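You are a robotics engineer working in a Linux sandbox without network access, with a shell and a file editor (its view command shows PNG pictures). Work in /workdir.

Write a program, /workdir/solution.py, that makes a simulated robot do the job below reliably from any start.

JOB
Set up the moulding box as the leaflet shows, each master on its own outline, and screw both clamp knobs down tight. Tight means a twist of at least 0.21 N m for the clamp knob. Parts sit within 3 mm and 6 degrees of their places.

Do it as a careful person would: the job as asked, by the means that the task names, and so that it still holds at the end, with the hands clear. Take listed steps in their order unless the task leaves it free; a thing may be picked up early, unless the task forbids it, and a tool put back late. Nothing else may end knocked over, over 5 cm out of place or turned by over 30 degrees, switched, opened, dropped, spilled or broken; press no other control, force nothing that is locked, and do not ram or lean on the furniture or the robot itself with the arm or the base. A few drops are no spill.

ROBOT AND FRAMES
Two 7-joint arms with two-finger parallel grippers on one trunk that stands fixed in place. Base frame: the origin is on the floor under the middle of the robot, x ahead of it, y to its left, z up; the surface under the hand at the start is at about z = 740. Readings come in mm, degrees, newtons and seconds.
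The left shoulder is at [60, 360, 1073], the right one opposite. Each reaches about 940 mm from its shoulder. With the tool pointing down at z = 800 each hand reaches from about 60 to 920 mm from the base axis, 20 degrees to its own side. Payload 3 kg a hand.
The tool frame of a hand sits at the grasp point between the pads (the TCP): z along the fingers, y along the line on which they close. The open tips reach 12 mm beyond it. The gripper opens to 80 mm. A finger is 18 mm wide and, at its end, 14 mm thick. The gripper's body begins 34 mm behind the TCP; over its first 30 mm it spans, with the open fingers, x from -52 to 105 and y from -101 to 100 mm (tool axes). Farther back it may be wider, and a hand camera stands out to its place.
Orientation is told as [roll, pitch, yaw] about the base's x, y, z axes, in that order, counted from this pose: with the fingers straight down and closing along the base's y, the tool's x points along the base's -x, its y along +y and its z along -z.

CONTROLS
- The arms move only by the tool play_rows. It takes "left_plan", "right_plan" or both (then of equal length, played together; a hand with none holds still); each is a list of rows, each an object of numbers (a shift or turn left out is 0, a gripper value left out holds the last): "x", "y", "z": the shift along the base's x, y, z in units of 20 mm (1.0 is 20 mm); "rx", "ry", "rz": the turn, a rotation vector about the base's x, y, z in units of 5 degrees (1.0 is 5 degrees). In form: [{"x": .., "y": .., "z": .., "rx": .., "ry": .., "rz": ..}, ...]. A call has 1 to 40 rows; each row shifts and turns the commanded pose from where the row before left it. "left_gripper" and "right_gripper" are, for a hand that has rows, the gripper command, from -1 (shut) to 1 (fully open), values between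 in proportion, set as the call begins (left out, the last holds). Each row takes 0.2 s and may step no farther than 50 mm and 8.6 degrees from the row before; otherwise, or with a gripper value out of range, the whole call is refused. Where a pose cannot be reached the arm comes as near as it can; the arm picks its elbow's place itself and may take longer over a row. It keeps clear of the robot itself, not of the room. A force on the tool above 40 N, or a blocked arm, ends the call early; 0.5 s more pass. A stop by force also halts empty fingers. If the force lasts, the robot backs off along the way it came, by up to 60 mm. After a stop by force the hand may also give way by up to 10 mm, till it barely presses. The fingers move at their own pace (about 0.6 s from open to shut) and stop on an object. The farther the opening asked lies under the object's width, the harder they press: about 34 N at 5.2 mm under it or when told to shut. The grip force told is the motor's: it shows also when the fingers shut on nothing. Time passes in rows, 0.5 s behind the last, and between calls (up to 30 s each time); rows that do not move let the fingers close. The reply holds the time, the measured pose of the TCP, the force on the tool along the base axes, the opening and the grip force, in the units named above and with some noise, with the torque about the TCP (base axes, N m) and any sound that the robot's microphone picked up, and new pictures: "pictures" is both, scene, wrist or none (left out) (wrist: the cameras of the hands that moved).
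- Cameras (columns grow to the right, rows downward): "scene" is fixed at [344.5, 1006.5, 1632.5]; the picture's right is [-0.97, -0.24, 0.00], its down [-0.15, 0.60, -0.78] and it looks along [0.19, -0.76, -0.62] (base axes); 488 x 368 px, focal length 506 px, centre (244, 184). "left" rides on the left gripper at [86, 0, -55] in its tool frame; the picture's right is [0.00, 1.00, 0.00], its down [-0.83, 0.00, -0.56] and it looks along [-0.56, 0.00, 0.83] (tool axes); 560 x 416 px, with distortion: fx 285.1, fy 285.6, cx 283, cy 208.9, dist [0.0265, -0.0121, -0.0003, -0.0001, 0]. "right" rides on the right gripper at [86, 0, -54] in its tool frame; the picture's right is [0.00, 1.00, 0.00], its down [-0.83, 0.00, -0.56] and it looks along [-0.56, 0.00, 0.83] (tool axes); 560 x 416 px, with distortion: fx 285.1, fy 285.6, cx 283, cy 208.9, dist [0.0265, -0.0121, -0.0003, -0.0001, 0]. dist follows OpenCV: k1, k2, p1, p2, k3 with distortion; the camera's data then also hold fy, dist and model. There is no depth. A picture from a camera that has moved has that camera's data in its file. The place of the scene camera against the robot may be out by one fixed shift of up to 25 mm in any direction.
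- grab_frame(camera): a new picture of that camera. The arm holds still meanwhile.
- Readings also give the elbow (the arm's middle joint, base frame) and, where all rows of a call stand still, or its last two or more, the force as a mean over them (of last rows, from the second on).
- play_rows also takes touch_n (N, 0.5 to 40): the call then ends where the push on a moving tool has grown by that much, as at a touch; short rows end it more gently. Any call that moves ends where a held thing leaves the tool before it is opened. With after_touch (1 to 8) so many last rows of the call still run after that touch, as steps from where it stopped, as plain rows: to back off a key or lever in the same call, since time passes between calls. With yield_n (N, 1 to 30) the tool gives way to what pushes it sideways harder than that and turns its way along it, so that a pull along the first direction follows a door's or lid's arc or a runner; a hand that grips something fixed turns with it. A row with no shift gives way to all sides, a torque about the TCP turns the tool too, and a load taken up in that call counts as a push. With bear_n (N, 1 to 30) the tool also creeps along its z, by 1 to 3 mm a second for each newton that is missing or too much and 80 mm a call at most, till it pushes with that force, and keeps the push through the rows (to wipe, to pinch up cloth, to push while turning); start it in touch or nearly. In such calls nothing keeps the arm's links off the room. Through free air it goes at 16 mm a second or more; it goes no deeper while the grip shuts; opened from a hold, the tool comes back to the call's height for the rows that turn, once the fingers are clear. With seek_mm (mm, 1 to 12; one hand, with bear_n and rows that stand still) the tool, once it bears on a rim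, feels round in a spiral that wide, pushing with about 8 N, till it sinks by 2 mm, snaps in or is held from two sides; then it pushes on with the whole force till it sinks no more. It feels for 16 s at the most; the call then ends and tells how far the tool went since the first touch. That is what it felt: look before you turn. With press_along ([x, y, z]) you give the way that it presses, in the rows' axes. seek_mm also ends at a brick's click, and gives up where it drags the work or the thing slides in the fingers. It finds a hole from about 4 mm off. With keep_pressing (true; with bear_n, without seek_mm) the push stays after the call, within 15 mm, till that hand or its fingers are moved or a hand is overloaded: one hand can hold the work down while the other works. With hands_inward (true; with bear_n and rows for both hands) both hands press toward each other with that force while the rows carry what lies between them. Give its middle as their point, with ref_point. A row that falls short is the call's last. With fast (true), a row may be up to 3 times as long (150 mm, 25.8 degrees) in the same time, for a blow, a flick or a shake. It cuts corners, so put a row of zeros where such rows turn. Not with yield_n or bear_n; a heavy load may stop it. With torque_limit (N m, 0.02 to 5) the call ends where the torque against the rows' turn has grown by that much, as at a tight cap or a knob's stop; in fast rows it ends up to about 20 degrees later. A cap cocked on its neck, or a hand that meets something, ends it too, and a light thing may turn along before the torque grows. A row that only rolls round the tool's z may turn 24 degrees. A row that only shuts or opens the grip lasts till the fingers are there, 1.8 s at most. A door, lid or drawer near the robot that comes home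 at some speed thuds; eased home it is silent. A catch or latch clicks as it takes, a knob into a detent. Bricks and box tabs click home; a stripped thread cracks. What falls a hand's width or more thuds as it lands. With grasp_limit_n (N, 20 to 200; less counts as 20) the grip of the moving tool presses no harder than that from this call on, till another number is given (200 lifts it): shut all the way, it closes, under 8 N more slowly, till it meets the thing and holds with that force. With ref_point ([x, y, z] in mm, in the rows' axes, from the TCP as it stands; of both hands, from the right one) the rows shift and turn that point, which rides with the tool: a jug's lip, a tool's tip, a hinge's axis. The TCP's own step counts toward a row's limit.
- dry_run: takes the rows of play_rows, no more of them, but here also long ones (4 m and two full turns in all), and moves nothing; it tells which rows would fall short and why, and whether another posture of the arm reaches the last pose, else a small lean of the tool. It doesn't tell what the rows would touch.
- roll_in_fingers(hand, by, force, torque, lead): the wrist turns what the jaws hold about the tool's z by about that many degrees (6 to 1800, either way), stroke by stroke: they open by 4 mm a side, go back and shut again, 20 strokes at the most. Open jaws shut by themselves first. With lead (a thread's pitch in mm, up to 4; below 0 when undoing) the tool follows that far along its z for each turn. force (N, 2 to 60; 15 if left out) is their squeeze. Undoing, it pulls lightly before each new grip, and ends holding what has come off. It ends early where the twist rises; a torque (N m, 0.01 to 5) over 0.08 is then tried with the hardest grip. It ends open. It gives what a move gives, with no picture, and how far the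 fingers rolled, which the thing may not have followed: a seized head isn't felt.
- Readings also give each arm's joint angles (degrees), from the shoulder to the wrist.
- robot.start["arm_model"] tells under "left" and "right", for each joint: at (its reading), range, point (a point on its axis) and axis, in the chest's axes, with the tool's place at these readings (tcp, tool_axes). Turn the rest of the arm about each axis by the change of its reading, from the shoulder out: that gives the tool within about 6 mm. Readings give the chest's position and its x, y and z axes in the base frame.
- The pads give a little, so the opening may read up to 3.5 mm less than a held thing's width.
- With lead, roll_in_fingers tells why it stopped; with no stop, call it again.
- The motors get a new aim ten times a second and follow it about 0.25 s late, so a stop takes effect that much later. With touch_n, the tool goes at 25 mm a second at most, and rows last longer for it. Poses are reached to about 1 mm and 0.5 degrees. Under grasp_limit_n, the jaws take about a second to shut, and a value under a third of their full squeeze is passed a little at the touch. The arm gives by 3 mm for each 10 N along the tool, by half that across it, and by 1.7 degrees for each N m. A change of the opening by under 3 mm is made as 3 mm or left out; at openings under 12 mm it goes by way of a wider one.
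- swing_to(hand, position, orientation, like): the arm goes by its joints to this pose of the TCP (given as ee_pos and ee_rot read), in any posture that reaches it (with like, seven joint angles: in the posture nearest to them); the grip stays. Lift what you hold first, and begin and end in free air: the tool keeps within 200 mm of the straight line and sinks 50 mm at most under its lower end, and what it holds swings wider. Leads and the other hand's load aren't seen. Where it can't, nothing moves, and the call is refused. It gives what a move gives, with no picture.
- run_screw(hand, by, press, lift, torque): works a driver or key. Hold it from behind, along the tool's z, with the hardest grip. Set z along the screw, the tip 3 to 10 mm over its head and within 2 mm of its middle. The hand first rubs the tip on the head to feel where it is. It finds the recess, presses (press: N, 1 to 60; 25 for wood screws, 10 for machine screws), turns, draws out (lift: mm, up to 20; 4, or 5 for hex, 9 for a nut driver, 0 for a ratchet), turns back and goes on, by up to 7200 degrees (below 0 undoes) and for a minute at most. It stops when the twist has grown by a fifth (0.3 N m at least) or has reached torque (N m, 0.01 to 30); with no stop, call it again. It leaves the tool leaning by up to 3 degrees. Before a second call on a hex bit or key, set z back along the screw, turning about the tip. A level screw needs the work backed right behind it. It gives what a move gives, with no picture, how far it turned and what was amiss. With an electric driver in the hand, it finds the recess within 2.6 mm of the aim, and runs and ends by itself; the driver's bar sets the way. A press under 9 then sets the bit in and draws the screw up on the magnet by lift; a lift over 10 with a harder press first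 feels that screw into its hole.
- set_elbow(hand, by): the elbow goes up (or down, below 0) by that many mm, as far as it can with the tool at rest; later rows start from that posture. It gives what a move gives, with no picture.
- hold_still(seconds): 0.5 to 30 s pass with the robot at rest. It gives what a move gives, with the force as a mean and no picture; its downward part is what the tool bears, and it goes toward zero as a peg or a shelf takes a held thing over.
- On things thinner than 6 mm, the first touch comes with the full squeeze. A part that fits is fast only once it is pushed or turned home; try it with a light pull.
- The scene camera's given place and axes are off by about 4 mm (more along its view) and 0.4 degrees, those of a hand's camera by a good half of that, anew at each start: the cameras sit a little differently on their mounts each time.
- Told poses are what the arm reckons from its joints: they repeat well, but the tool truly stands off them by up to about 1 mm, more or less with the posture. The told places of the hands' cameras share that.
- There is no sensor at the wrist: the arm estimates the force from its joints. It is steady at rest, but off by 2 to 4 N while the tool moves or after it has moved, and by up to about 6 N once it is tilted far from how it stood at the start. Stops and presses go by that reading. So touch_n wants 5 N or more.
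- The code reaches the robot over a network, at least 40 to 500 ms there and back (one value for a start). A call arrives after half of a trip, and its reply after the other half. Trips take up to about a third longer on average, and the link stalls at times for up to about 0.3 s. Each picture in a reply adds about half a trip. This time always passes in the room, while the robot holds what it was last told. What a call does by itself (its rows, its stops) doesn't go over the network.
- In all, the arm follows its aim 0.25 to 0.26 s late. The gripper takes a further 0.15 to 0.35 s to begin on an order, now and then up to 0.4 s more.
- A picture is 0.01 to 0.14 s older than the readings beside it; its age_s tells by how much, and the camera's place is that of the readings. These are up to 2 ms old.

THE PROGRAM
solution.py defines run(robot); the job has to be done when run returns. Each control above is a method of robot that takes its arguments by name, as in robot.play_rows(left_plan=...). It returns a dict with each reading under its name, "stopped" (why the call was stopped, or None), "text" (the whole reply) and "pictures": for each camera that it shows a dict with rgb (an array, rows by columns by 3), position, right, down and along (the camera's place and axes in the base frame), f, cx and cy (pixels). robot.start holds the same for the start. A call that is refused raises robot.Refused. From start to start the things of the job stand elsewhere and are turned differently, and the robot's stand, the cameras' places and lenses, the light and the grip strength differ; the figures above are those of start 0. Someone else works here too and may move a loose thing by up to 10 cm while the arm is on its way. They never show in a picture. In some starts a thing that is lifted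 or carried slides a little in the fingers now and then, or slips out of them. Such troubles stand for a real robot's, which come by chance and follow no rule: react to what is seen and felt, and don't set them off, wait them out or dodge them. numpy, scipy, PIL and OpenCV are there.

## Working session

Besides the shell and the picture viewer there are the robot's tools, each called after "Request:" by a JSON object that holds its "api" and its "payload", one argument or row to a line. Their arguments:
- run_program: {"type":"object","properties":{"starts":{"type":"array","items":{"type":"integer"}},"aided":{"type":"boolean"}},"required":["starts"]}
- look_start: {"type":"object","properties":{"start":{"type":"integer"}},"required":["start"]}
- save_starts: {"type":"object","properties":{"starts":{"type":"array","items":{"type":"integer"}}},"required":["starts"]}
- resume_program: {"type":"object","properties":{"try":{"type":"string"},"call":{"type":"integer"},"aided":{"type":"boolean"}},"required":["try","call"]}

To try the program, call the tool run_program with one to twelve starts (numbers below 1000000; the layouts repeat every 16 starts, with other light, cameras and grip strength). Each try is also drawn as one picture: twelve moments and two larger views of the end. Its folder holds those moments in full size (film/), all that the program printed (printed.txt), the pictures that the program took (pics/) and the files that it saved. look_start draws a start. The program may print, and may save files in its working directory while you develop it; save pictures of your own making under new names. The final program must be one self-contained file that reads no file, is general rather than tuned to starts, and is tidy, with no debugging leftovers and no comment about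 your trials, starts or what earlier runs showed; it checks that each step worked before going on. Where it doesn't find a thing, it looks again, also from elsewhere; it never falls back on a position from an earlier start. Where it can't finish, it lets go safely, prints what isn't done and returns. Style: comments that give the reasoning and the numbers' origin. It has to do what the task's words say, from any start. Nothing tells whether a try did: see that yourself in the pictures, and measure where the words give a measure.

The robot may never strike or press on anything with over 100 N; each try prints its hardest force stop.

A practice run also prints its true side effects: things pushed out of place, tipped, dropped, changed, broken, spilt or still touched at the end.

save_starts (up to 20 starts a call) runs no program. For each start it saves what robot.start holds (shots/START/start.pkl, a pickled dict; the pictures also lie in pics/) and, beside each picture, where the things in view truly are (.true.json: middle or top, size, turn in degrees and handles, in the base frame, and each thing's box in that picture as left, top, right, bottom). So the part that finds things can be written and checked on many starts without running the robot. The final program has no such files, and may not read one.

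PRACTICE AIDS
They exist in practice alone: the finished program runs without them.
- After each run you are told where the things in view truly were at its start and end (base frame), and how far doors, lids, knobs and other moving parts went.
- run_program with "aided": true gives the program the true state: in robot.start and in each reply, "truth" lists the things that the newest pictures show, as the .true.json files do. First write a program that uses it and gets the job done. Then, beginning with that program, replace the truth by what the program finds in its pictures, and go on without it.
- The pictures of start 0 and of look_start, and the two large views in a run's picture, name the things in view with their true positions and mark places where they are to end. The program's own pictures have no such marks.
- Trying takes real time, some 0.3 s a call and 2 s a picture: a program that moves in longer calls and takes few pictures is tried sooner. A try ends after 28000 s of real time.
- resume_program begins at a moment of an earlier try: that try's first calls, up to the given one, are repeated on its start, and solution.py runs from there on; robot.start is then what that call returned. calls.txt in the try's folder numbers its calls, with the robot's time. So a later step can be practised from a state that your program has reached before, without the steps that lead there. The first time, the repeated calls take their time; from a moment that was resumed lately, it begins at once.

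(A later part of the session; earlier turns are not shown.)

```bash
cd /workdir; cat src/c_vision.py
```

```text
# ---------------------------------------------------------------- seeing

# sharp: the share of the outline in view at which the picture has an edge.
# score: the same, counted only as far as the colours are right too.
# shown: how many pixels of the outline are in view.
Fit = namedtuple("Fit", "pose sharp score shown")
# How far a fit may shift a pose along x, y and z and turn it about them.
ON_A_FLAT = (20, 20, 0.01, 0.01, 0.01, 20)
ANY_WAY = (8, 8, 8, 12, 12, 12)


def finger_solids(opening):
    """The two fingers in the tool frame, a little larger than they are."""
    side = traced("0,-7.5 10,-24 10,-34 27,-34 27,-24 15,-7 15,12.5 0,12.5")
    return [np.array([np.c_[np.full(len(side), x), sign * (side[:, 0] + opening / 2),
                            side[:, 1]] for x in (-10.5, 10.5)]) for sign in (-1, 1)]


def sample(image, pixels):
    pixels = pixels.astype(np.float32)
    return cv2.remap(image, pixels[..., 0], pixels[..., 1], cv2.INTER_LINEAR)


def fill_solids(mask, projected, scale=1, corner=0):
    """Draw the silhouettes of solids, given as rings of pixels, into a mask."""
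    for rings in projected:
        rings = np.clip((rings - corner) * scale * 16, -1e6, 1e6).round().astype(np.int32)
        for ring in rings:
            cv2.fillPoly(mask, [ring], 1, shift=4)
        beside = np.roll(rings, -1, 1)
        sides = np.stack([rings[:-1], beside[:-1], beside[1:], rings[1:]], 2)
        for side in sides.reshape(-1, 4, 2):
            cv2.fillConvexPoly(mask, side, 1, shift=4)
    return mask


def colour_maps(image, table):
    """For each colour of the kit: how much each pixel is like it, from 0 to 1.

    Logarithms of colour ratios do not change with the shade, and taking them
    against the table's wood removes the cast of the light and of the camera.
    """
    log = np.log(cv2.GaussianBlur(image, (0, 0), 0.6) + 4)
    red, yellow, light = log[..., 0] - log[..., 1], log[..., 1] - log[..., 2], log.mean(2)
    wood = table & (red > 0.02) & (yellow > 0.08)
    if wood.mean() > 0.005:
        red, yellow, light = (v - np.median(v[wood]) for v in (red, yellow, light))
    else:  # no table in view: take the wood as it mostly looks
        red, yellow, light = red - 0.17, yellow - 0.33, light - 4.85
    # Wood, greys and ochre all lie on the line red = 0.45 * yellow.
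    scarlet = ramp(red - 0.45 * yellow, 0.1, 0.45)
    blue = ramp(-red - yellow, 0.8, 1.1)
    ochre = ramp(yellow, 0.06, 0.28) * (1 - scarlet)
    pale = ramp(-yellow, 0.06, 0.3) * (1 - scarlet)
    grey = pale * (1 - blue)
    # Black plastic that mirrors a lamp is nearly as light as the wood.
    dark = 0.55 * ramp(-light, -0.2, 0.05) + 0.45 * ramp(-light, 0.45, 0.85)
    return {"red": scarlet, "blue": blue, "ochre": ochre,
            "paper": ramp(pale, 0.05, 0.55),  # in a warm light it is only half as pale
            "white": grey * ramp(light, -0.65, 0.1),
            "black": np.maximum(grey * dark, (1 - blue) * (1 - scarlet) * ramp(-light, 0.85, 1.3)),
            "slate": np.maximum(pale, np.maximum(ochre, scarlet)),
            "paint": ramp(light, -0.6, 0.7),
            "wood": ramp(red + yellow, -0.42, -0.28) * ramp(light, -1.0, -0.6)}


class View:
    """One picture of a hand's camera, freed of distortion. things: what is known to be there."""

    def __init__(self, picture, camera, tool, opening, things):
        self.camera, self.tool = camera, tool
        self.focal = np.array([picture["f"], picture.get("fy", picture["f"])])
        self.centre = np.array([picture["cx"], picture["cy"]])
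        matrix = np.diag([*self.focal, 1.0])
        matrix[:2, 2] = self.centre
        self.size = picture["rgb"].shape[:2]
        maps = cv2.initUndistortRectifyMap(
            matrix, np.array(picture.get("dist", np.zeros(5)), float), None, matrix,
            self.size[::-1], cv2.CV_32FC1)
        self.image = np.clip(cv2.remap(picture["rgb"].astype(np.float32), *maps,
                                       cv2.INTER_CUBIC, borderMode=cv2.BORDER_REPLICATE), 0, 255)
        border = np.ones(self.size, np.uint8)
        border[2:-2, 2:-2] = 0
        self.blind = cv2.remap(border, *maps, cv2.INTER_NEAREST, borderValue=1)
        self.blind |= self.mask([moved(tool, rings) for rings in finger_solids(opening)], 3)
        # The table's top reaches at least this far, and is bare where nothing is known to stand.
        rows, columns = np.indices(self.size)
        rays = np.dstack([(np.dstack([columns, rows]) - self.centre) / self.focal,
                          np.ones(self.size)]) @ camera[:3, :3].T
        x, y, _ = (camera[:3, 3] + rays * (camera[2, 3] - TABLE)
                   / np.maximum(-rays[..., 2:], 1e-3)).transpose(2, 0, 1)
        table = (x > 400) & (x < 950) & (y > -450) & (y < 600) & (self.clear_of(things) > 0)
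        self.colours = colour_maps(self.image, table)

    def seen_from(self, camera):
        """The same picture, with its camera taken to be elsewhere."""
        view = copy.copy(self)
        view.camera = camera
        return view

    def pixels(self, points, camera=None):
        seen = moved(invert(self.camera if camera is None else camera), points)
        return seen[..., :2] / np.maximum(seen[..., 2:], 5) * self.focal + self.centre

    def mask(self, solids, margin=0):
        mask = fill_solids(np.zeros(self.size, np.uint8), map(self.pixels, solids))
        return cv2.dilate(mask, np.ones((2 * margin + 1,) * 2, np.uint8))

    def clear_of(self, things, above=0.0):
        """1 where the picture shows neither the fingers nor what these things have above a height.

        The camera looks down, so only what is higher than a thing can hide it.
        """
        solids = [np.maximum(rings, (-np.inf, -np.inf, above)) for thing in things
                  for rings in thing.solids if rings[..., 2].max() > above]
        return (1 - (self.blind | self.mask(solids, 2))).astype(np.float32)


def contour(view, shape, pose):
    """The shape's edge points that lie on its silhouette, and their outward normals."""
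    points, steps = shape.edges
    at = view.pixels(moved(pose, points))
    along = view.pixels(moved(pose, points + steps)) - at
    size = np.linalg.norm(along, axis=1) + 1e-9
    normal = along[:, ::-1] * (1, -1) / size[:, None]
    within = (at > 2).all(1) & (at < np.array(view.size[::-1]) - 3).all(1)
    if not within.any():
        return points[:0], normal[:0], size[:0]
    # Drawn four times finer, the silhouette tells an outer edge from one just inside it.
    corner = at[within].min(0) - 2
    width, height = ((at[within].max(0) + 2 - corner) * 4).astype(int) + 1
    mask = fill_solids(np.zeros((height, width), np.uint8),
                       [view.pixels(moved(pose, rings)) for rings in shape.solids], 4, corner)
    probes = (at[within] - corner + 0.4 * np.array([normal[within], -normal[within]])) * 4
    ahead, behind = mask[probes[..., 1].round().astype(int), probes[..., 0].round().astype(int)]
    sign = np.zeros(len(points))
    sign[within] = behind.astype(float) - ahead
    return points[sign != 0], (normal * sign[:, None])[sign != 0], size[sign != 0]


def mark_contour(view, points, steps, pose):
    """The same for outlines that are drawn on a shape."""
    along = view.pixels(moved(pose, points + steps)) - view.pixels(moved(pose, points))
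    size = np.linalg.norm(along, axis=1) + 1e-9
    return points, along[:, ::-1] * (-1, 1) / size[:, None], size


def hidden(view, points, things):
    """Which points lie behind one of these things, each taken as boxes 1 mm larger."""
    covered = np.zeros(len(points), bool)
    for thing in things:
        inward = invert(thing.pose)
        eye = moved(inward, view.camera[:3, 3])
        rays = moved(inward, points) - eye + 1e-9
        before = 1 - 3 / np.linalg.norm(rays, axis=1)  # what a point just touches hides nothing
        for box in thing.shape.boxes:
            crossings = (box + (-1, 1) - eye[:, None]) / rays[..., None]
            enter, leave = crossings.min(2).max(1), crossings.max(2).min(1)
            covered |= (enter < leave) & (leave > 0) & (enter < before)
    return covered


# For each point of a contour: the match in the picture, the pixels that the point stands
# for, how much of an edge is there, how far the colours agree, and the colour within.
Matches = namedtuple("Matches", "points normals targets sizes steps contrasts insides")


def match_edges(view, thing, among, reach):
    """Look across each visible edge of the model for the edge in the picture.

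    The sharpest step within reach pixels wins, counted the more as the
    shape's own colour lies inside of it and another colour outside.
    """
    shape, pose = thing.shape, thing.pose
    groups = [(*contour(view, shape, pose), shape.colour)]
    groups += [(*mark_contour(view, points, steps, pose), colour)
               for points, steps, colour in shape.marks]
    offsets = np.arange(-reach - 2, reach + 2.01, 0.5)
    clear = (1 - view.blind).astype(np.float32)
    found = [Matches(np.zeros((0, 3)), np.zeros((0, 2)), *np.zeros((5, 0)))]
    for points, normals, sizes, colour in groups:
        if len(points) == 0:
            continue
        at = view.pixels(moved(pose, points))
        lines = at[:, None] + offsets[:, None] * normals[:, None]
        free, rgb = sample(clear, lines), sample(view.image, lines)
        step = np.linalg.norm(rgb[:, 6:-2] - rgb[:, 2:-6], axis=2)
        if colour:
            like = sample(view.colours[colour], lines)
            inside, contrast = like[:, :-8], np.clip(like[:, :-8] - like[:, 8:], 0, 1)
        else:
            inside, contrast = np.ones(step.shape), np.full(step.shape, 0.15)
        merit = step * (0.08 + contrast) * free[:, :-8] * free[:, 8:]
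        merit *= np.exp(-0.5 * (offsets[4:-4] / reach) ** 2)
        rows, best = np.arange(len(at)), np.clip(merit.argmax(1), 1, step.shape[1] - 2)
        # The colour only picks the edge. Its place is the peak of the plain step.
        best += np.argmax([step[rows, best + i] for i in (-1, 0, 1)], 0) - 1
        best = np.clip(best, 1, step.shape[1] - 2)
        before, peak, after = (step[rows, best + i] for i in (-1, 0, 1))
        fraction = (before - after) / (2 * np.minimum(before - 2 * peak + after, -1e-3))
        offset = offsets[4:-4][best] + 0.5 * np.clip(fraction, -1, 1)
        middle = len(offsets) // 2
        keep = free[:, middle - 4:middle + 5].min(1) > 0.99
        keep[keep] = ~hidden(view, moved(pose, points[keep]), among)
        found.append(Matches(*(values[keep] for values in (
            points, normals, (at * normals).sum(1) + offset, sizes, ramp(peak, 4, 20),
            ramp(contrast[rows, best], -0.15, 0.35), inside[rows, best]))))
    return Matches(*map(np.concatenate, zip(*found)))


def match_model(view, model, pose, among, reach):
    """The same for several things that are fixed to each other, in their common frame."""
    things = [part.carried(pose) for part in model]
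    found = []
    for part, thing in zip(model, things):
        others = [other for other in things if other is not thing] + among
        matches = match_edges(view, thing, others, reach)
        found.append(matches._replace(points=moved(part.pose, matches.points)))
    return Matches(*map(np.concatenate, zip(*found)))


def misses(view, matches, pose, camera=None):
    """How many pixels each model edge lies off its match."""
    pixels = view.pixels(moved(pose, matches.points), camera)
    return (pixels * matches.normals).sum(1) - matches.targets


def align(views, model, among, arrange, spreads, reaches):
    """Robust least squares on the edges, for unknowns with the given prior spreads.

    arrange(unknowns, view) gives the model's pose and the camera's.
    """
    spreads = np.array(spreads, float)
    unknowns = np.zeros(len(spreads))
    for reach in reaches:
        matched = []
        for view in views:
            pose, camera = arrange(unknowns, view)
            matched.append((view, match_model(view.seen_from(camera), model, pose, among, reach)))

        def errors(values):
            return np.concatenate([misses(view, matches, *arrange(values, view))
                                   for view, matches in matched])

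        # Edge errors are about half a pixel, and alike over some 12 pixels of contour.
        trust = np.concatenate([m.sizes * m.steps * m.contrasts for _, m in matched]) / 12 / 0.25
        first = errors(unknowns)
        slopes = np.array([errors(unknowns + 0.01 * one) - first
                           for one in np.eye(len(spreads))]).T / 0.01
        step = np.zeros(len(spreads))
        for scale in (1.0, 0.6, 0.4, 0.3):
            weight = trust / (1 + ((first + slopes @ step) / (scale * reach)) ** 2) ** 2
            step = -np.linalg.solve(
                slopes.T @ (slopes * weight[:, None]) + np.diag(spreads ** -2),
                slopes.T @ (weight * first) + unknowns / spreads ** 2)
        unknowns = unknowns + step
    return unknowns


def judge(views, model, pose, among):
    """How well the pictures bear out a model's pose."""
    sharp = agreed = inside = 0.0
    shown = 20.0  # a scrap of contour proves little
    for view in views:
        matches = match_model(view, model, pose, among, 3)
        hits = matches.sizes * matches.steps * ramp(np.abs(misses(view, matches, pose)), 2.2, 0.8)
        sharp += hits.sum()
        agreed += hits @ matches.contrasts
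        inside += matches.sizes @ matches.insides
        shown += matches.sizes.sum()
    agreed *= ramp(inside / shown, 0.15, 0.55)
    return Fit(pose, sharp / shown, agreed / shown, shown)


def fit(views, thing, among, spreads=ON_A_FLAT, axes=np.eye(4), reaches=(6, 4, 3, 2, 2), riders=()):
    """Refine a thing's pose. The spreads say how far it may shift and turn in the given axes.

    among: what may hide it. riders: what is fixed to it, in its own frame.
    """
    model = [Thing(thing.shape, np.eye(4)), *riders]
    pivot = axes.copy()
    pivot[:3, 3] = thing.middle
    rest = invert(pivot) @ thing.pose
    unknowns = align(views, model, among,
                     lambda six, view: (pivot @ nudge(six) @ rest, view.camera), spreads, reaches)
    return judge(views, model, pivot @ nudge(unknowns) @ rest, among)


def best_of(fits, by="score"):
    return max(fits, key=lambda found: getattr(found, by), default=Fit(None, 0.0, 0.0, 0.0))


def fit_upright(views, thing, among):
    """The fit on the table. A wall's long edges fit anywhere along it, so it is slid about."""
    found = fit(views, thing, among)
    if thing.shape in WALLS and found.sharp > 0.5:
        slid = best_of((judge(views, [Thing(thing.shape, np.eye(4))], found.pose @ shift(x), among)
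                        for x in range(-45, 46, 3)), "sharp")
        return fit(views, Thing(thing.shape, slid.pose), among)
    return found


def right_side_up(views, thing):
    """From 1 down to 0.3, as the faces in view lack the underside's mark or have it wrongly."""
    shape, pose = thing.shape, thing.pose
    agreed, weight = 0.02, 0.02
    for view in views if shape.underside else ():
        facing = unit(view.camera[:3, 3] - thing.middle) @ pose[:3, 2]
        spots = [view.pixels(moved(pose, points * (1, 1, 0) + (0, 0, shape.bounds[2, 1])
                                   if facing > 0 else points)) for points in shape.underside]
        within, around = (np.log(np.median(sample(view.image, at[None])[0], 0) + 8) for at in spots)
        marked = ramp(np.abs(within - around)[:2].max(), 0.15, 0.35)
        shown = ramp(abs(facing), 0.25, 0.6) * sample(view.clear_of([]), np.vstack(spots)[None]).min()
        agreed += shown * (1 - marked if facing > 0 else marked)
        weight += shown
    return 0.3 + 0.7 * agreed / weight


def grid_within(outline, cell):
    """The x and y of a grid over a convex outline, and 1 where it is within."""
    corner = outline.min(0)
    x, y = np.meshgrid(*map(np.arange, corner, outline.max(0), (cell, cell)))
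    within = cv2.fillConvexPoly(np.zeros(x.shape, np.float32),
                                ((outline - corner) / cell).round().astype(np.int32), 1)
    return x, y, within


def find_table(views):
    """The outline of the table as far as the arms get: the rectangle that is mostly wood."""
    x, y, _ = grid_within(rectangle(300, 1020, -700, 720), 6)
    total, weight = np.zeros((2, *x.shape), np.float32)
    for view in views:
        at = view.pixels(np.dstack([x, y, np.full(x.shape, TABLE)]))
        shown = sample(view.clear_of([]), at)
        total += shown * sample(view.colours["wood"], at)
        weight += shown
    wood = cv2.erode((total > 0.6 * np.maximum(weight, 0.5)).astype(np.uint8), np.ones((2, 2)))
    if wood.mean() < 0.15:
        raise Trouble("the table is not to be seen")
    patches = cv2.connectedComponents(wood, connectivity=4)[1]  # a gap parts it from the next table
    wood = patches == np.bincount(patches[wood > 0]).argmax()
    xs, ys = (values[counts > 0.3 * counts.max()]
              for values, counts in ((x[0], wood.sum(0)), (y[:, 0], wood.sum(1))))
    return rectangle(xs.min(), xs.max(), ys.min(), ys.max())


def footprint_peaks(views, clears, shape, region, cell, count, possible=lambda pose: True):
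    """Rough poses for a shape that stands upright on the table, at so many possible places.

    Only over its footprint has a thing its colour both when the picture is
    laid on the plane of its foot and when it is laid on that of its top. That
    map is correlated with the footprint, turned step by step.
    """
    solids = shape.solids
    bottom, top = TABLE + solids[0][..., 2].min(), TABLE + solids[0][..., 2].max()
    x, y, within = grid_within(region, cell)
    total, weight = np.zeros((2, *x.shape), np.float32)
    for view, clear in zip(views, clears):
        levels = [view.pixels(np.dstack([x, y, np.full(x.shape, z)]))
                  for z in np.linspace(0.9 * bottom + 0.1 * top, top - 1, 3)]
        shown = np.min([sample(clear, at) for at in levels], 0)
        total += shown * np.min([sample(view.colours[shape.colour], at) for at in levels], 0)
        weight += shown
    evidence = within * total / np.maximum(weight, 0.5)
    half = int((shape.radius + 10) / cell) + 1
    steps = int(shape.symmetry / min(10, 280 / shape.radius))  # the ends move by 5 mm a step
    yaws = np.linspace(0, shape.symmetry, steps, endpoint=False)
    rim = cv2.getStructuringElement(cv2.MORPH_ELLIPSE, (2 * int(6 / cell) + 1,) * 2)
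    scores = []
    for yaw in yaws:
        flat = [moved(turn(z=yaw), rings)[..., :2] / cell for rings in solids]
        foot = fill_solids(np.zeros((2 * half + 1,) * 2, np.uint8), flat, corner=-half)
        around = cv2.dilate(foot, rim) - foot
        kernel = (foot / foot.sum() - around / around.sum()).astype(np.float32)
        scores.append(cv2.filter2D(evidence, -1, kernel, borderType=cv2.BORDER_CONSTANT))
    scores = np.array(scores)
    best = scores.max(0)
    places = np.argwhere((best == maximum_filter(best, 2 * int(12 / cell) + 1)) & (best > 0.06))
    found, near = [], int(4 / cell) + 1
    for i, j in places[np.argsort(-best[tuple(places.T)])]:
        i, j = max(i - near, 0), max(j - near, 0)
        patch = scores[:, i:i + 2 * near + 1, j:j + 2 * near + 1]
        by_yaw = patch.max((1, 2))
        peaks = np.flatnonzero((by_yaw == maximum_filter(by_yaw, 3, mode="wrap"))
                               & (by_yaw > 0.7 * by_yaw.max()))
        poses = []
        for k in peaks[np.argsort(-by_yaw[peaks])[:4]]:
            at = tuple(np.add((i, j), np.unravel_index(patch[k].argmax(), patch[k].shape)))
            poses.append(shift(x[at], y[at], TABLE) @ turn(z=yaws[k]))
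        if any(map(possible, poses)):
            found.append(filter(possible, poses))
        if len(found) == count:
            break
    return list(itertools.chain(*found))


def best_views(views, thing, among, count=3):
    """The few views that show a thing largest and most from above."""
    def worth(view):
        points = thing.corners
        ray = view.camera[:3, 3] - thing.middle
        shown = sample(view.clear_of([]), view.pixels(points)[None])[0] * ~hidden(view, points, among)
        return shown.mean() ** 2 * ray[2] ** 2 / length(ray) ** 3

    worths = np.array(list(map(worth, views)))
    return [views[i] for i in np.argsort(-worths)[:count] if worths[i] >= 0.4 * worths.max()]


def colour_spots(views, clears, shape, region, count):
    """Points, best first, that have the shape's colour from whichever side they are seen."""
    cell = 4.0
    x, y, within = grid_within(region, cell)
    heights = TABLE + np.arange(5, 90, 8.0)
    grid = np.array([np.dstack([x, y, np.full(x.shape, z)]) for z in heights])
    total, weight = np.zeros((2, *grid.shape[:3]), np.float32)
    for view, clear in zip(views, clears):
        at = view.pixels(grid).reshape(-1, grid.shape[2], 2)
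        shown = sample(clear, at).reshape(total.shape)
        total += shown * sample(view.colours[shape.colour], at).reshape(total.shape)
        weight += shown
    # What one view alone shows counts less, and things rather lie low than high.
    evidence = (total / (weight + 0.5)) ** 3 * np.linspace(1, 0.6, len(heights))[:, None, None]
    blur = min(shape.radius / 2, 25) / cell
    evidence = gaussian_filter(evidence * within, (0.7, blur, blur), mode="nearest")
    best = evidence.max(0)
    places = np.argwhere((best == maximum_filter(best, int(shape.radius * 2 / cell)))
                         & (best > 0.01))
    return [grid[evidence[:, i, j].argmax(), i, j]
            for i, j in places[np.argsort(-best[tuple(places.T)])[:count]]]


def any_pose(views, clears, shape, spot, among):
    """The pose of a part that lies at this spot in whichever way.

    A random search finds poses whose silhouettes cover much of the part's
    colour and little else. The edges then decide between those and their
    half turns, which have much the same silhouettes.
    """
    rng = np.random.default_rng(0)
    hull = shape.corners - shape.middle
    gains = [cv2.resize((2 * view.colours[shape.colour] - 0.9) * clear, None, fx=0.5, fy=0.5,
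                        interpolation=cv2.INTER_AREA)
             * length(view.camera[:3, 3] - spot) ** 2 for view, clear in zip(views, clears)]

    def rate(middles, turns):
        points = hull @ turns.as_matrix().transpose(0, 2, 1)
        middles[:, 2] = np.maximum(middles[:, 2], TABLE - points[..., 2].min(1))
        scores = np.zeros(len(middles))
        for view, gain in zip(views, gains):
            at = np.clip(view.pixels(points + middles[:, None]) / 2 - 0.25, -999, 999)
            for i, outline in enumerate((at * 16).astype(np.int32)):
                mask = cv2.fillConvexPoly(np.zeros(gain.shape, np.uint8),
                                          cv2.convexHull(outline), 1, shift=4)
                scores[i] += cv2.mean(gain, mask)[0] * cv2.countNonZero(mask)
        return scores

    turns = Rotation.from_quat(rng.normal(size=(800, 4)))
    middles = spot + rng.normal(0, shape.radius / 8, (800, 3))
    climbed = []
    for first in np.argsort(-rate(middles, turns))[:12]:
        middle, rotation = middles[first], turns[first]
        for scale in np.geomspace(1, 0.06, 14):
            steps = scale * rng.normal(size=(20, 6)) * (rng.random((20, 6)) < 0.5)
            steps[0] = 0
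            tried = middle + steps[:, :3] * (5 + shape.radius / 8)
            spun = rotation * Rotation.from_rotvec(steps[:, 3:] * 15 / np.sqrt((hull ** 2).max(0)))
            scores = rate(tried, spun)
            middle, rotation = tried[scores.argmax()], spun[scores.argmax()]
        climbed.append((scores.max(), shift(*middle) @ spin(rotation.as_rotvec(degrees=True))))
    starts = []
    for _, pose in sorted(climbed, key=lambda entry: -entry[0]):
        for half_turn in (np.eye(4), turn(x=180), turn(y=180), turn(z=180)):
            start = pose @ half_turn @ shift(*-shape.middle)
            if not any(np.less(apart(start @ twin, other), (8, 12)).all()
                       for other in starts for twin in shape.twins):
                starts.append(start)
    fits = [fit(views, Thing(shape, start), among, ANY_WAY, reaches=(8, 5, 3))
            for start in starts[:20]]
    best = max(fits, key=lambda found: found.score * right_side_up(views, Thing(shape, found.pose)))
    return fit(views, Thing(shape, best.pose), among, ANY_WAY)


def find_leaflet(views, board):
    """The pose of the leaflet: paper above its lower edge, and wood before and beside it.

    Without the wood beside it, the grey wall behind the table would pass for it.
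    It stands behind the board, which is as pale as paper and is left out.
    """
    across = np.linspace(-200, 200, 9)
    on_sheet = moved(turn(x=63), [(x, up, 0) for x in across for up in (6, 25, 90)])
    before = [(x, y, 0) for x in across for y in (-7, -18)]
    beside = [(side * x, y, 0) for side in (-1, 1) for x in (222, 240, 260) for y in (0, 15, 30)]
    x, y = np.meshgrid(np.arange(700, 1100, 5.0), np.arange(-400, 500, 10.0))
    clears = [view.clear_of([board]) for view in views]
    guesses = []
    for yaw in range(-120, -59, 3):  # it faces the robot
        feet = np.c_[x.ravel(), y.ravel(), np.full(x.size, TABLE)]
        feet = feet[moved(turn(z=-yaw), feet - board.middle)[:, 1] > 60]
        score = np.zeros(len(feet))
        for points, sign in ((on_sheet, 1), (before, -1), (beside, -1)):
            total, weight = np.zeros((2, len(feet), len(points)), np.float32)
            for view, clear in zip(views, clears):
                at = view.pixels(feet[:, None] + moved(turn(z=yaw), points))
                shown = sample(clear, at)
                total += shown * sample(view.colours["paper"], at)
                weight += shown
            score += sign * ((total + 0.05) / (weight + 0.1)).mean(1)
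        guesses.append((score.max(), shift(*feet[score.argmax()]) @ turn(z=yaw)))
    fits = [(score, fit(views, Thing(LEAFLET, pose), [board], reaches=(10, 6, 4, 3)))
            for score, pose in sorted(guesses, key=lambda guess: -guess[0])[:4]]
    score, found = max(fits, key=lambda entry: entry[0] * entry[1].score)
    print("  leaflet", found.pose[:2, 3].round(), round(heading(found.pose)), "%.2f" % score, np.round(found[1:3], 2))  # DEBUG
    if score * found.score < 0.05:  # the true place gives 0.2 and more
        raise Trouble("the leaflet is not to be seen")
    return found.pose
```

```bash
cd /workdir; for d in runs/020_*; do echo "== $d"; grep -n -A3 -E "^take .*master" $d/log.txt 2>/dev/null | grep -E "take|width|Trouble" | cut -c1-150 | head -0; grep -E "examined .*master|take .*master|width|Trouble|set down" $d/log.txt | awk '/examined/{p=4} p>0{print; p--}' | cut -c1-140 | head -24; done 2>&1 | head -230
```

```text
== runs/020_start272
  examined butterfly master [ 558.2 -245.   754.9] tilt 90 -95 [  0.82   0.82 740.19] support 0.0
take frog master right cost 6.4 lean 0 [ 1.1 -0.5  0. ] [-0.   0.   1.7] [  0.81   0.81 337.35]
  width 32.0 for 32.7 30.8 [-0.5  0.3  1. ]
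Trouble: the frog master slipped out of the fingers.
  examined frog master [ 768.5 -317.9  748.8] tilt 180 -13 [  0.89   0.89 745.57] support 0.0
take heart master right cost 16.1 lean 20 [0.6 0.6 0. ] [0. 0. 0.] [  0.84   0.84 322.96]
  width 35.6 for 36.3 31.2 [0.5 0.1 0.7]
Trouble: the right hand did not get where it was sent.
  examined butterfly master [ 564.4 -265.3  749.2] tilt 0 -30 [  0.89   0.88 921.32] support 0.0
take butterfly master right cost 6.2 lean 0 [0.1 0.2 0. ] [0. 0. 0.] [  0.88   0.88 371.28]
  width 28.3 for 28.8 31.3 [0.  0.7 0.6]
take frog master right cost 33.5 lean 50 [ 0.9 -0.3 -0. ] [0.  0.  0.2] [  0.9    0.9  266.09]
  examined frog master [ 561.9 -300.2  757.9] tilt 90 54 [  0.86   0.86 661.65] support 0.0
take frog master right cost 23.1 lean 50 [ 1.7 -1.1  0.1] [-0.4 -0.7  0.3] [  0.68   0.68 289.47]
  width 38.5 for 39.3 30.6 [ 0.3 -0.5  0.1]
  set down frog master [ 563.9 -267.4  751.3] low -0.6 tilt 10
  examined frog master [ 560.8 -266.   748.8] tilt 0 119 [  0.9    0.9  882.85] support 0.0
take frog master right cost 6.9 lean 0 [ 0.1  0.3 -0. ] [ 0.  -0.  -0.2] [  0.86   0.86 340.23]
  width 32.0 for 32.7 30.9 [ 0.1 -0.3  1. ]
Trouble: the right hand did not get where it was sent.
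== runs/020_start273
  examined heart master [ 642.5 -274.3  754.6] tilt 90 178 [  0.87   0.83 744.59] support 0.0
take frog master right cost 8.5 lean 0 [ 4.1  2.8 -0. ] [-0.  -0.  -1.6] [  0.8    0.8  322.37]
  width 37.5 for 38.5 42.5 [0.5 0.2 1.3]
take butterfly master right cost 10.2 lean 0 [ 0.8 -0.2  0. ] [-0.  -0.  -1.1] [  0.79   0.76 356.81]
  examined butterfly master [ 934.1 -209.3  754.9] tilt 90 139 [  0.75   0.73 697.85] support 0.0
take heart master right cost 24.0 lean 51 [ 0.2 -0.7 -0.1] [-0.3 -0.2 -0.9] [  0.9    0.85 275.04]
  width 36.8 for 38.5 42.3 [-0.2 -0.1 -0.9]
  set down heart master [ 641.7 -250.4  751.6] low -0.2 tilt 10
  examined heart master [ 641.8 -247.6  749.3] tilt 0 150 [  0.86   0.84 853.89] support 0.0
take heart master right cost 6.3 lean 0 [ 0.5 -0.9  0. ] [ 0.  -0.  -1.1] [  0.91   0.86 419.73]
  width 37.0 for 37.7 42.6 [ 0.6  0.1 -0.6]
Trouble: no hand can get at the butterfly master.
  examined butterfly master [ 934.  -209.9  755. ] tilt 90 139 [  0.8    0.79 687.1 ] support 0.0
Trouble: no hand can get at the butterfly master.
  examined butterfly master [ 934.1 -210.1  754.9] tilt 90 137 [  0.78   0.76 696.05] support 0.0
Trouble: no hand can get at the butterfly master.
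== runs/020_start274
  examined butterfly master [510.7  -8.  749.2] tilt 180 25 [  0.85   0.79 827.76] support 0.0
take frog master left cost 8.4 lean 0 [-1.  -0.8 -0. ] [ 0. -0.  1.] [  0.76   0.76 365.42]
  width 37.8 for 38.5 27.4 [-0.1 -0.5  0.4]
Trouble: the frog master slipped out of the fingers.
  examined frog master [ 708.9 -130.   748.8] tilt 0 33 [  0.83   0.83 917.52] support 0.0
take heart master left cost 12.0 lean 10 [-1.1 -0.3  0. ] [-0.   0.  -0.2] [  0.92   0.92 351.08]
  width 37.0 for 37.7 28.6 [ 0.2 -0.6 -0.4]
take frog master right cost 18.0 lean 20 [-0.9 -0.2  0. ] [-0.  -0.  -0.3] [  0.76   0.76 349.65]
  examined butterfly master [ 574.2 -164.9  755. ] tilt 90 60 [  0.89   0.88 659.14] support 0.0
take butterfly master right cost 21.9 lean 50 [-0.2 -0.3  0.1] [-0.5 -0.7 -0.3] [  0.83   0.83 255.92]
  width 42.5 for 44.1 27.6 [-0.6 -0.4  0.7]
  set down butterfly master [ 570.2 -165.5  752.7] low 0.9 tilt 10
  examined butterfly master [ 572.6 -163.9  749.3] tilt 0 -31 [  0.84   0.83 942.47] support 0.0
take butterfly master right cost 6.5 lean 0 [-0.5  0.2  0. ] [0.  0.  0.1] [  0.85   0.85 371.77]
  width 28.5 for 28.8 28.8 [-0.4 -0.3 -0.7]
  width 10.0 for 10.0 27.9 [-0.3  0.2 -1.1]
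== runs/020_start275
  examined heart master [620.2 -82.3 754.7] tilt 90 111 [  0.85   0.85 658.88] support 0.0
take butterfly master left cost 8.2 lean 10 [-0.2 -0.7  0. ] [-0.  0.  0.] [  0.87   0.83 399.24]
  width 27.8 for 28.8 35.7 [-0.   0.2 -0.5]
Trouble: the butterfly master slipped out of the fingers.
  examined butterfly master [470.5 355.3 756.5] tilt 21 -30 [  0.91   0.9  897.13] support 0.1
take frog master left cost 8.6 lean 0 [-0.   0.3  0. ] [-0.  -0.   0.4] [  0.82   0.82 338.93]
  width 31.8 for 32.7 35.9 [-0.3 -0.5  0.8]
take butterfly master left cost 9.8 lean 21 [0.  0.6 0.2] [ 0.2  0.1 -0. ] [  0.91   0.91 362.83]
  examined heart master [614.9 -76.2 754.8] tilt 90 113 [  0.82   0.82 675.89] support 0.0
take heart master right cost 25.1 lean 19 [-0.  -0.2  0.3] [ 1.   0.5 -0.1] [  0.83   0.83 345.33]
  width 23.7 for 38.5 36.5 [3.2 1.5 8.6]
Trouble: the fingers did not close on the heart master as they should.
  examined heart master [610.4 -69.9 754.7] tilt 90 112 [  0.86   0.86 675.41] support 0.0
take heart master left cost 25.8 lean 19 [ 2.3 -1.1  0.1] [0.8 0.5 0.8] [  0.83   0.83 361.03]
  width 37.0 for 38.5 36.0 [ 0.   0.1 -1.1]
  set down heart master [642.5 -87.8 755.8] low 1.6 tilt 20
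  examined heart master [644.7 -87.6 749.3] tilt 0 63 [  0.94   0.94 783.13] support 0.0
take heart master left cost 7.5 lean 0 [ 1.2 -0.9  0. ] [-0.  0. -0.] [  0.92   0.92 378.53]
  width 37.8 for 38.5 35.3 [-0.3 -0.8  0.9]
  width 9.9 for 10.0 36.0 [ 0.8  0.4 -0.8]
== runs/020_start276
  examined frog master [ 742.7 -232.4  748.8] tilt 0 54 [  0.9    0.9  905.65] support 0.0
take heart master right cost 13.2 lean 20 [0. 0. 0.] [-0.  -0.   0.9] [  0.82   0.81 307.43]
  width 43.3 for 44.4 43.5 [ 0.8  0.2 -0.8]
take butterfly master right cost 16.4 lean 0 [ 0.5  0.6 -0. ] [ 0.  -0.   1.3] [  0.82   0.8  387.64]
  examined butterfly master [ 745.4 -169.8  749.2] tilt 180 154 [  0.89   0.87 840.66] support 0.0
take frog master right cost 15.5 lean 0 [0.  0.2 0. ] [-0.  -0.   0.4] [  0.85   0.85 354.14]
  width 34.7 for 35.4 43.9 [-0.7 -0.3 -1.4]
  set down frog master [ 570.8 -177.4  749.7] low 0.7 tilt 0
  examined butterfly master [ 594.4 -180.1  759.3] tilt 90 -151 [  0.9    0.89 719.1 ] support 0.0
take butterfly master right cost 22.2 lean 52 [ 0.6 -0.6  0. ] [-0.2 -0.  -0.6] [  0.84   0.83 275.26]
  width 27.7 for 28.8 43.6 [0.1 0.2 0.7]
  set down butterfly master [ 629.8 -147.5  752.8] low -0.1 tilt 10
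  examined butterfly master [ 628.8 -146.9  749.3] tilt 0 -92 [  0.91   0.9  892.46] support 0.0
take butterfly master left cost 7.7 lean 0 [-1.2 -0.2  0. ] [-0.  -0.  -0.5] [  0.87   0.86 394.92]
  width 27.7 for 28.8 43.7 [ 0.1 -0.2  0.4]
  width 10.0 for 10.0 44.4 [-0.1 -0.4  1. ]
== runs/020_start277
  examined heart master [ 535.7 -149.3  754.1] tilt 90 47 [  0.74   0.72 734.07] support 0.0
take butterfly master right cost 14.0 lean 20 [0.6 0.7 0. ] [ 0.   0.  -0.2] [  0.62   0.62 387.56]
  width 43.3 for 44.2 36.0 [-0.1  0.6 -1.2]
Trouble: the butterfly master slipped out of the fingers.
  examined butterfly master [883.4 -93.2 749.2] tilt 0 161 [  0.76   0.73 798.25] support 0.0
take heart master right cost 27.3 lean 41 [-1.   0.3  0.2] [-0.6  0.7  0. ] [  0.9    0.89 280.64]
  width 36.5 for 37.5 36.0 [ 0.1 -0.9  1. ]
  set down heart master [570.2 201.4 755.9] low 0.4 tilt 30
  examined heart master [567.8 201.8 749.3] tilt 0 176 [  0.92   0.92 804.93] support 0.0
take heart master left cost 6.4 lean 0 [-0.1  0.5  0. ] [-0.  -0.   1.2] [  0.86   0.86 434.85]
  width 37.0 for 37.7 35.7 [ 0.   0.9 -0.7]
take butterfly master right cost 27.2 lean 30 [0.  0.6 0. ] [-0.   0.  -1.3] [  0.59   0.59 352.59]
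  examined butterfly master [883.2 -93.  749.3] tilt 0 161 [  0.79   0.77 799.64] support 0.0
take butterfly master right cost 28.3 lean 40 [0.3 0.3 0. ] [-0.   0.  -0.1] [  0.92   0.87 322.95]
  width 27.6 for 28.8 35.7 [-0.2  0.  -1.2]
  set down butterfly master [570.4 200.7 750.5] low 1.2 tilt 0
== runs/020_start278
  examined butterfly master [ 617.4 -156.8  749.2] tilt 180 -161 [  0.85   0.79 793.06] support 0.0
take heart master left cost 8.5 lean 0 [-0.1  0.1  0. ] [-0.   0.  -0.5] [  0.89   0.89 386.52]
  width 37.8 for 38.5 27.4 [0.1 0.5 1.3]
take frog master left cost 10.4 lean 0 [-71.1  36.1   0. ] [0.  0.  7.8] [  0.67   0.67 232.72]
  examined frog master [ 535.3 -292.6  748.8] tilt 180 -116 [  0.77   0.75 734.67] support 0.0
take butterfly master right cost 32.7 lean 55 [ 0.4 -0.5  0.2] [0.1 0.  0.5] [  0.92   0.81 321.17]
  width 42.3 for 43.9 27.8 [-0.2  0.6 -0.3]
  set down butterfly master [491.2 -81.6 757.2] low 0.7 tilt 94
  examined butterfly master [489.7 -81.9 754.5] tilt 90 174 [  0.89   0.86 695.38] support 0.0
take frog master right cost 31.7 lean 55 [-0.1  0.5 -0. ] [-0.1  0.   0.2] [  0.92   0.91 270.09]
  width 31.8 for 32.7 28.2 [-0.1 -0.1  0.6]
  set down frog master [ 491.9 -231.6  763. ] low 0.9 tilt 90
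  examined frog master [ 500.8 -227.   758.2] tilt 90 25 [  0.82   0.8  706.56] support 0.0
take butterfly master right cost 22.9 lean 51 [ 0.3 -0.9  0.3] [-0.4  0.   0.3] [  0.82   0.75 397.33]
  width 43.4 for 43.9 27.5 [0.2 0.2 1. ]
  set down butterfly master [492.8 -51.7 752.2] low 0.3 tilt 10
  examined butterfly master [495.3 -55.8 749.3] tilt 0 178 [  0.81   0.76 863.74] support 0.0
take butterfly master right cost 7.1 lean 0 [ 0.2 -0.1  0. ] [-0.   0.   0.4] [  0.85   0.76 365.84]
  width 28.3 for 28.8 28.0 [-0.4  0.1  0.6]
take frog master right cost 20.8 lean 50 [-0.   0.   0.4] [-2.2 -1.3 -0.2] [  0.82   0.78 239.75]
  examined frog master [491.1 -54.4 748.8] tilt 0 -61 [  0.86   0.84 847.45] support 0.0
take frog master left cost 6.7 lean 0 [ 0.3  0.5 -0. ] [ 0.  -0.  -0.5] [  0.77   0.72 327.3 ]
  width 32.2 for 32.7 27.6 [ 0.2 -0.4 -0.9]
  width 10.1 for 10.0 28.0 [-0.1 -0.2  1. ]
== runs/020_start279
  examined butterfly master [ 714.1 -385.4  749.2] tilt 180 -24 [  0.87   0.85 818.08] support 0.0
take heart master right cost 7.4 lean 0 [ 0.4 -0.1  0. ] [-0.  -0.  -0.7] [  0.89   0.88 406.34]
  width 36.7 for 37.7 30.7 [-0.1  0.7 -1. ]
Trouble: the heart master slipped out of the fingers.
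  examined heart master [ 677.7 -289.5  749.3] tilt 0 20 [  0.83   0.82 812.58] support 0.0
take heart master right cost 8.0 lean 0 [0.5 0.4 0. ] [ 0.  -0.  -0.2] [  0.87   0.86 381.52]
  width 37.0 for 37.7 31.1 [-0.2  0.2  0.4]
take frog master right cost 8.1 lean 0 [ 0.3  0.  -0. ] [-0.  -0.   2.9] [  0.77   0.76 323.45]
  examined butterfly master [ 563.5 -208.4  755. ] tilt 90 28 [  0.84   0.83 697.73] support 0.0
take butterfly master right cost 23.4 lean 40 [ 0.5 -0.7 -0.1] [ 0.4  0.1 -0.8] [  0.79   0.79 244.88]
  width 42.7 for 44.1 31.0 [ 0.  -0.2  0.6]
  set down butterfly master [ 540.1 -178.   753.4] low -0.5 tilt 20
  examined butterfly master [ 540.7 -175.3  749.3] tilt 0 -31 [  0.88   0.87 891.14] support 0.0
take butterfly master right cost 6.1 lean 0 [-0.4  0.2  0. ] [-0.   0.   0.3] [  0.84   0.84 361.24]
  width 28.8 for 28.8 30.6 [-0.6  1.2  1.4]
  width 10.1 for 10.0 30.7 [ 0.5 -0.4  0.8]
== runs/020_start280
  examined butterfly master [ 863.6 -268.4  749.2] tilt 180 41 [  0.81   0.77 789.95] support 0.0
take frog master left cost 7.9 lean 0 [-0.1  0.4 -0. ] [0.  0.  1.1] [  0.84   0.81 353.03]
  width 37.7 for 38.5 22.9 [ 0.5 -0.6  1.4]
Trouble: the frog master slipped out of the fingers.
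  examined frog master [617.3 -60.5 748.8] tilt 0 85 [  0.68   0.63 884.83] support 0.0
take butterfly master right cost 31.3 lean 55 [-1.4  1.3 -0. ] [-0.   0.   0.3] [  0.05   0.   335.63]
Trouble: the butterfly master is no longer where it was.
  examined butterfly master [ 774.3 -307.6  749.2] tilt 180 52 [  0.75   0.72 845.55] support 0.0
take frog master right cost 15.0 lean 0 [0.9 0.4 0. ] [-0.  -0.  -2.7] [  0.73   0.63 323.53]
  width 43.6 for 44.3 23.2 [-0.2 -0.   0.4]
  set down frog master [540.7 -21.7 750.1] low 1.2 tilt 0
  examined butterfly master [536.1 -86.2 758.2] tilt 90 30 [  0.75   0.72 656.07] support 0.0
take butterfly master right cost 22.1 lean 35 [-0.6 -0.7  0.3] [ 0.9 -0.3  0.9] [  0.76   0.75 441.58]
Trouble: the fingers met something at the butterfly master.
  examined butterfly master [536.3 -86.  758.4] tilt 90 30 [  0.74   0.7  684.6 ] support 0.0
take butterfly master right cost 23.9 lean 43 [ 1.1  0.4 -0. ] [ 0.1 -0.6 -0.2] [  0.77   0.72 168.81]
Trouble: the fingers met something at the butterfly master.
  examined butterfly master [536.5 -85.7 758.1] tilt 90 30 [  0.76   0.73 680.49] support 0.0
take butterfly master right cost 22.5 lean 25 [-0.7 -0.7  0.1] [0.2 0.6 0.9] [  0.79   0.79 379.45]
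Trouble: the fingers met something at the butterfly master.
  examined butterfly master [536.9 -85.5 758.4] tilt 90 32 [  0.74   0.71 695.72] support 0.0
take butterfly master right cost 25.3 lean 31 [1.2 0.3 0.1] [ 0.1 -0.5 -2. ] [  0.82   0.78 249.52]
Trouble: the fingers met something at the butterfly master.
  examined butterfly master [537.2 -85.2 758.2] tilt 90 30 [  0.71   0.68 686.48] support 0.0
== runs/020_start281
  examined heart master [867.6 243.2 757.4] tilt 90 -27 [  0.87   0.87 687.15] support 0.0
take butterfly master right cost 20.0 lean 30 [0.6 0.9 0. ] [-0.   0.   1.7] [  0.68   0.68 369.57]
  width 43.5 for 44.2 22.3 [-0.1 -0.1 -0.7]
Trouble: the butterfly master slipped out of the fingers.
  examined butterfly master [868.4  15.7 755. ] tilt 90 134 [  0.85   0.84 675.46] support 0.0
Trouble: no hand can get at the heart master.
  examined heart master [867.4 243.1 757.4] tilt 90 -26 [  0.85   0.85 693.36] support 0.0
Trouble: no hand can get at the butterfly master.
  examined butterfly master [868.4  15.6 754.9] tilt 90 134 [  0.84   0.83 671.02] support 0.0
== runs/020_start285
  examined heart master [492.9 -13.1 749.3] tilt 180 31 [  0.79   0.7  703.48] support 0.0
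take butterfly master right cost 10.9 lean 10 [0.3 2.9 0. ] [0.  0.  1.9] [  0.87   0.87 313.06]
  width 28.1 for 28.8 31.1 [0.6 0.1 0.9]
Trouble: the butterfly master slipped out of the fingers.
  examined butterfly master [455.3  13.9 749.2] tilt 180 -45 [  0.89   0.88 824.9 ] support 0.0
take heart master right cost 41.6 lean 45 [ 4.  -3.9 -0. ] [ 0.  -0.   0.4] [  0.29   0.14 284.35]
Trouble: the heart master is no longer where it was.
  examined heart master [493.8 -29.5 749.3] tilt 180 43 [  0.8    0.75 743.02] support 0.0
take heart master left cost 43.7 lean 45 [-0.6 -0.9 -0.1] [0.2 0.2 0. ] [  0.92   0.84 274.23]
  width 36.7 for 37.5 31.1 [ 0.2 -0.6 -0.2]
  set down heart master [ 443.8 -250.4  765.7] low 0.1 tilt 98
  examined heart master [ 462.2 -263.9  757.6] tilt 90 130 [  0.89   0.88 664.09] support 0.0
take frog master right cost 13.6 lean 20 [ 0.4 -0.3  0. ] [-0.   0.  -1.2] [  0.73   0.73 351.17]
  width 38.6 for 39.3 31.0 [ 0.4  0.1 -0.6]
take butterfly master right cost 32.3 lean 55 [0.4 0.1 0.2] [-0.1  0.1 -0.2] [  0.87   0.81 337.27]
  examined butterfly master [451.2  79.6 758.1] tilt 90 178 [  0.89   0.89 696.37] support 0.0
take heart master left cost 30.6 lean 40 [ 0. -1.  0.] [-0.1  0.1  0.2] [  0.9    0.9  268.14]
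  width 43.4 for 44.3 31.6 [ 0.5 -0.1  1. ]
  set down heart master [415.1 -10.7 754.7] low 0.0 tilt 20
  examined heart master [414.6 -14.8 749.3] tilt 0 -177 [  0.77   0.73 849.97] support 0.0
take heart master left cost 6.9 lean 0 [-0.2 -1.3  0. ] [-0.  -0.  -0.8] [  0.93   0.86 388.01]
Trouble: the fingers met something at the heart master.
  examined heart master [414.5 -14.8 749.3] tilt 0 -177 [  0.76   0.73 866.62] support 0.0
take heart master right cost 7.3 lean 0 [0.5 0.2 0. ] [ 0.  -0.   0.2] [  0.84   0.73 445.31]
== runs/020_start286
  examined butterfly master [788.2 -91.  749.2] tilt 180 126 [  0.91   0.9  819.39] support 0.0
take heart master right cost 7.8 lean 0 [0.6 0.3 0. ] [ 0.  0. -0.] [  0.84   0.84 390.67]
  width 37.8 for 38.5 23.4 [ 0.9 -0.3  0.5]
take frog master left cost 8.2 lean 0 [-0.3  1.4 -0. ] [ 0.  -0.   0.3] [  0.77   0.73 345.47]
  examined frog master [ 517.6 -168.6  757.7] tilt 90 3 [  0.83   0.82 723.98] support 0.0
take butterfly master right cost 31.4 lean 55 [0.1 1.6 0.1] [ 0.1 -0.  -0.1] [  0.92   0.82 320.38]
  width 42.3 for 42.7 22.6 [ 0.7 -0.  -0. ]
  set down butterfly master [ 702.2 -172.3  762.9] low 1.0 tilt 90
  examined butterfly master [ 703.8 -171.   755. ] tilt 90 25 [  0.81   0.8  758.46] support 0.0
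take frog master right cost 25.6 lean 40 [ 0.5 -0.8  0.4] [-1.4  0.3  1. ] [  0.77   0.76 256.78]
  width 38.7 for 39.3 23.2 [ 0.3  0.1 -0.9]
  set down frog master [ 492.1 -111.9  754.7] low 0.1 tilt 20
  examined frog master [ 491.  -110.9  748.8] tilt 0 30 [  0.75   0.7  870.56] support 0.0
take frog master left cost 7.7 lean 0 [-47.5 -53.3   0. ] [ -0.   -0.  -12.2] [  0.69   0.67 409.46]
take frog master left cost 8.0 lean 0 [-1.  -0.1 -0. ] [ 0.   0.  -2.1] [  0.75   0.71 325.1 ]
  width 32.1 for 32.7 22.2 [ 0.2 -0.9  0.5]
  examined butterfly master [ 702.5 -170.4  749.2] tilt 0 -32 [  0.87   0.86 936.3 ] support 0.0
```

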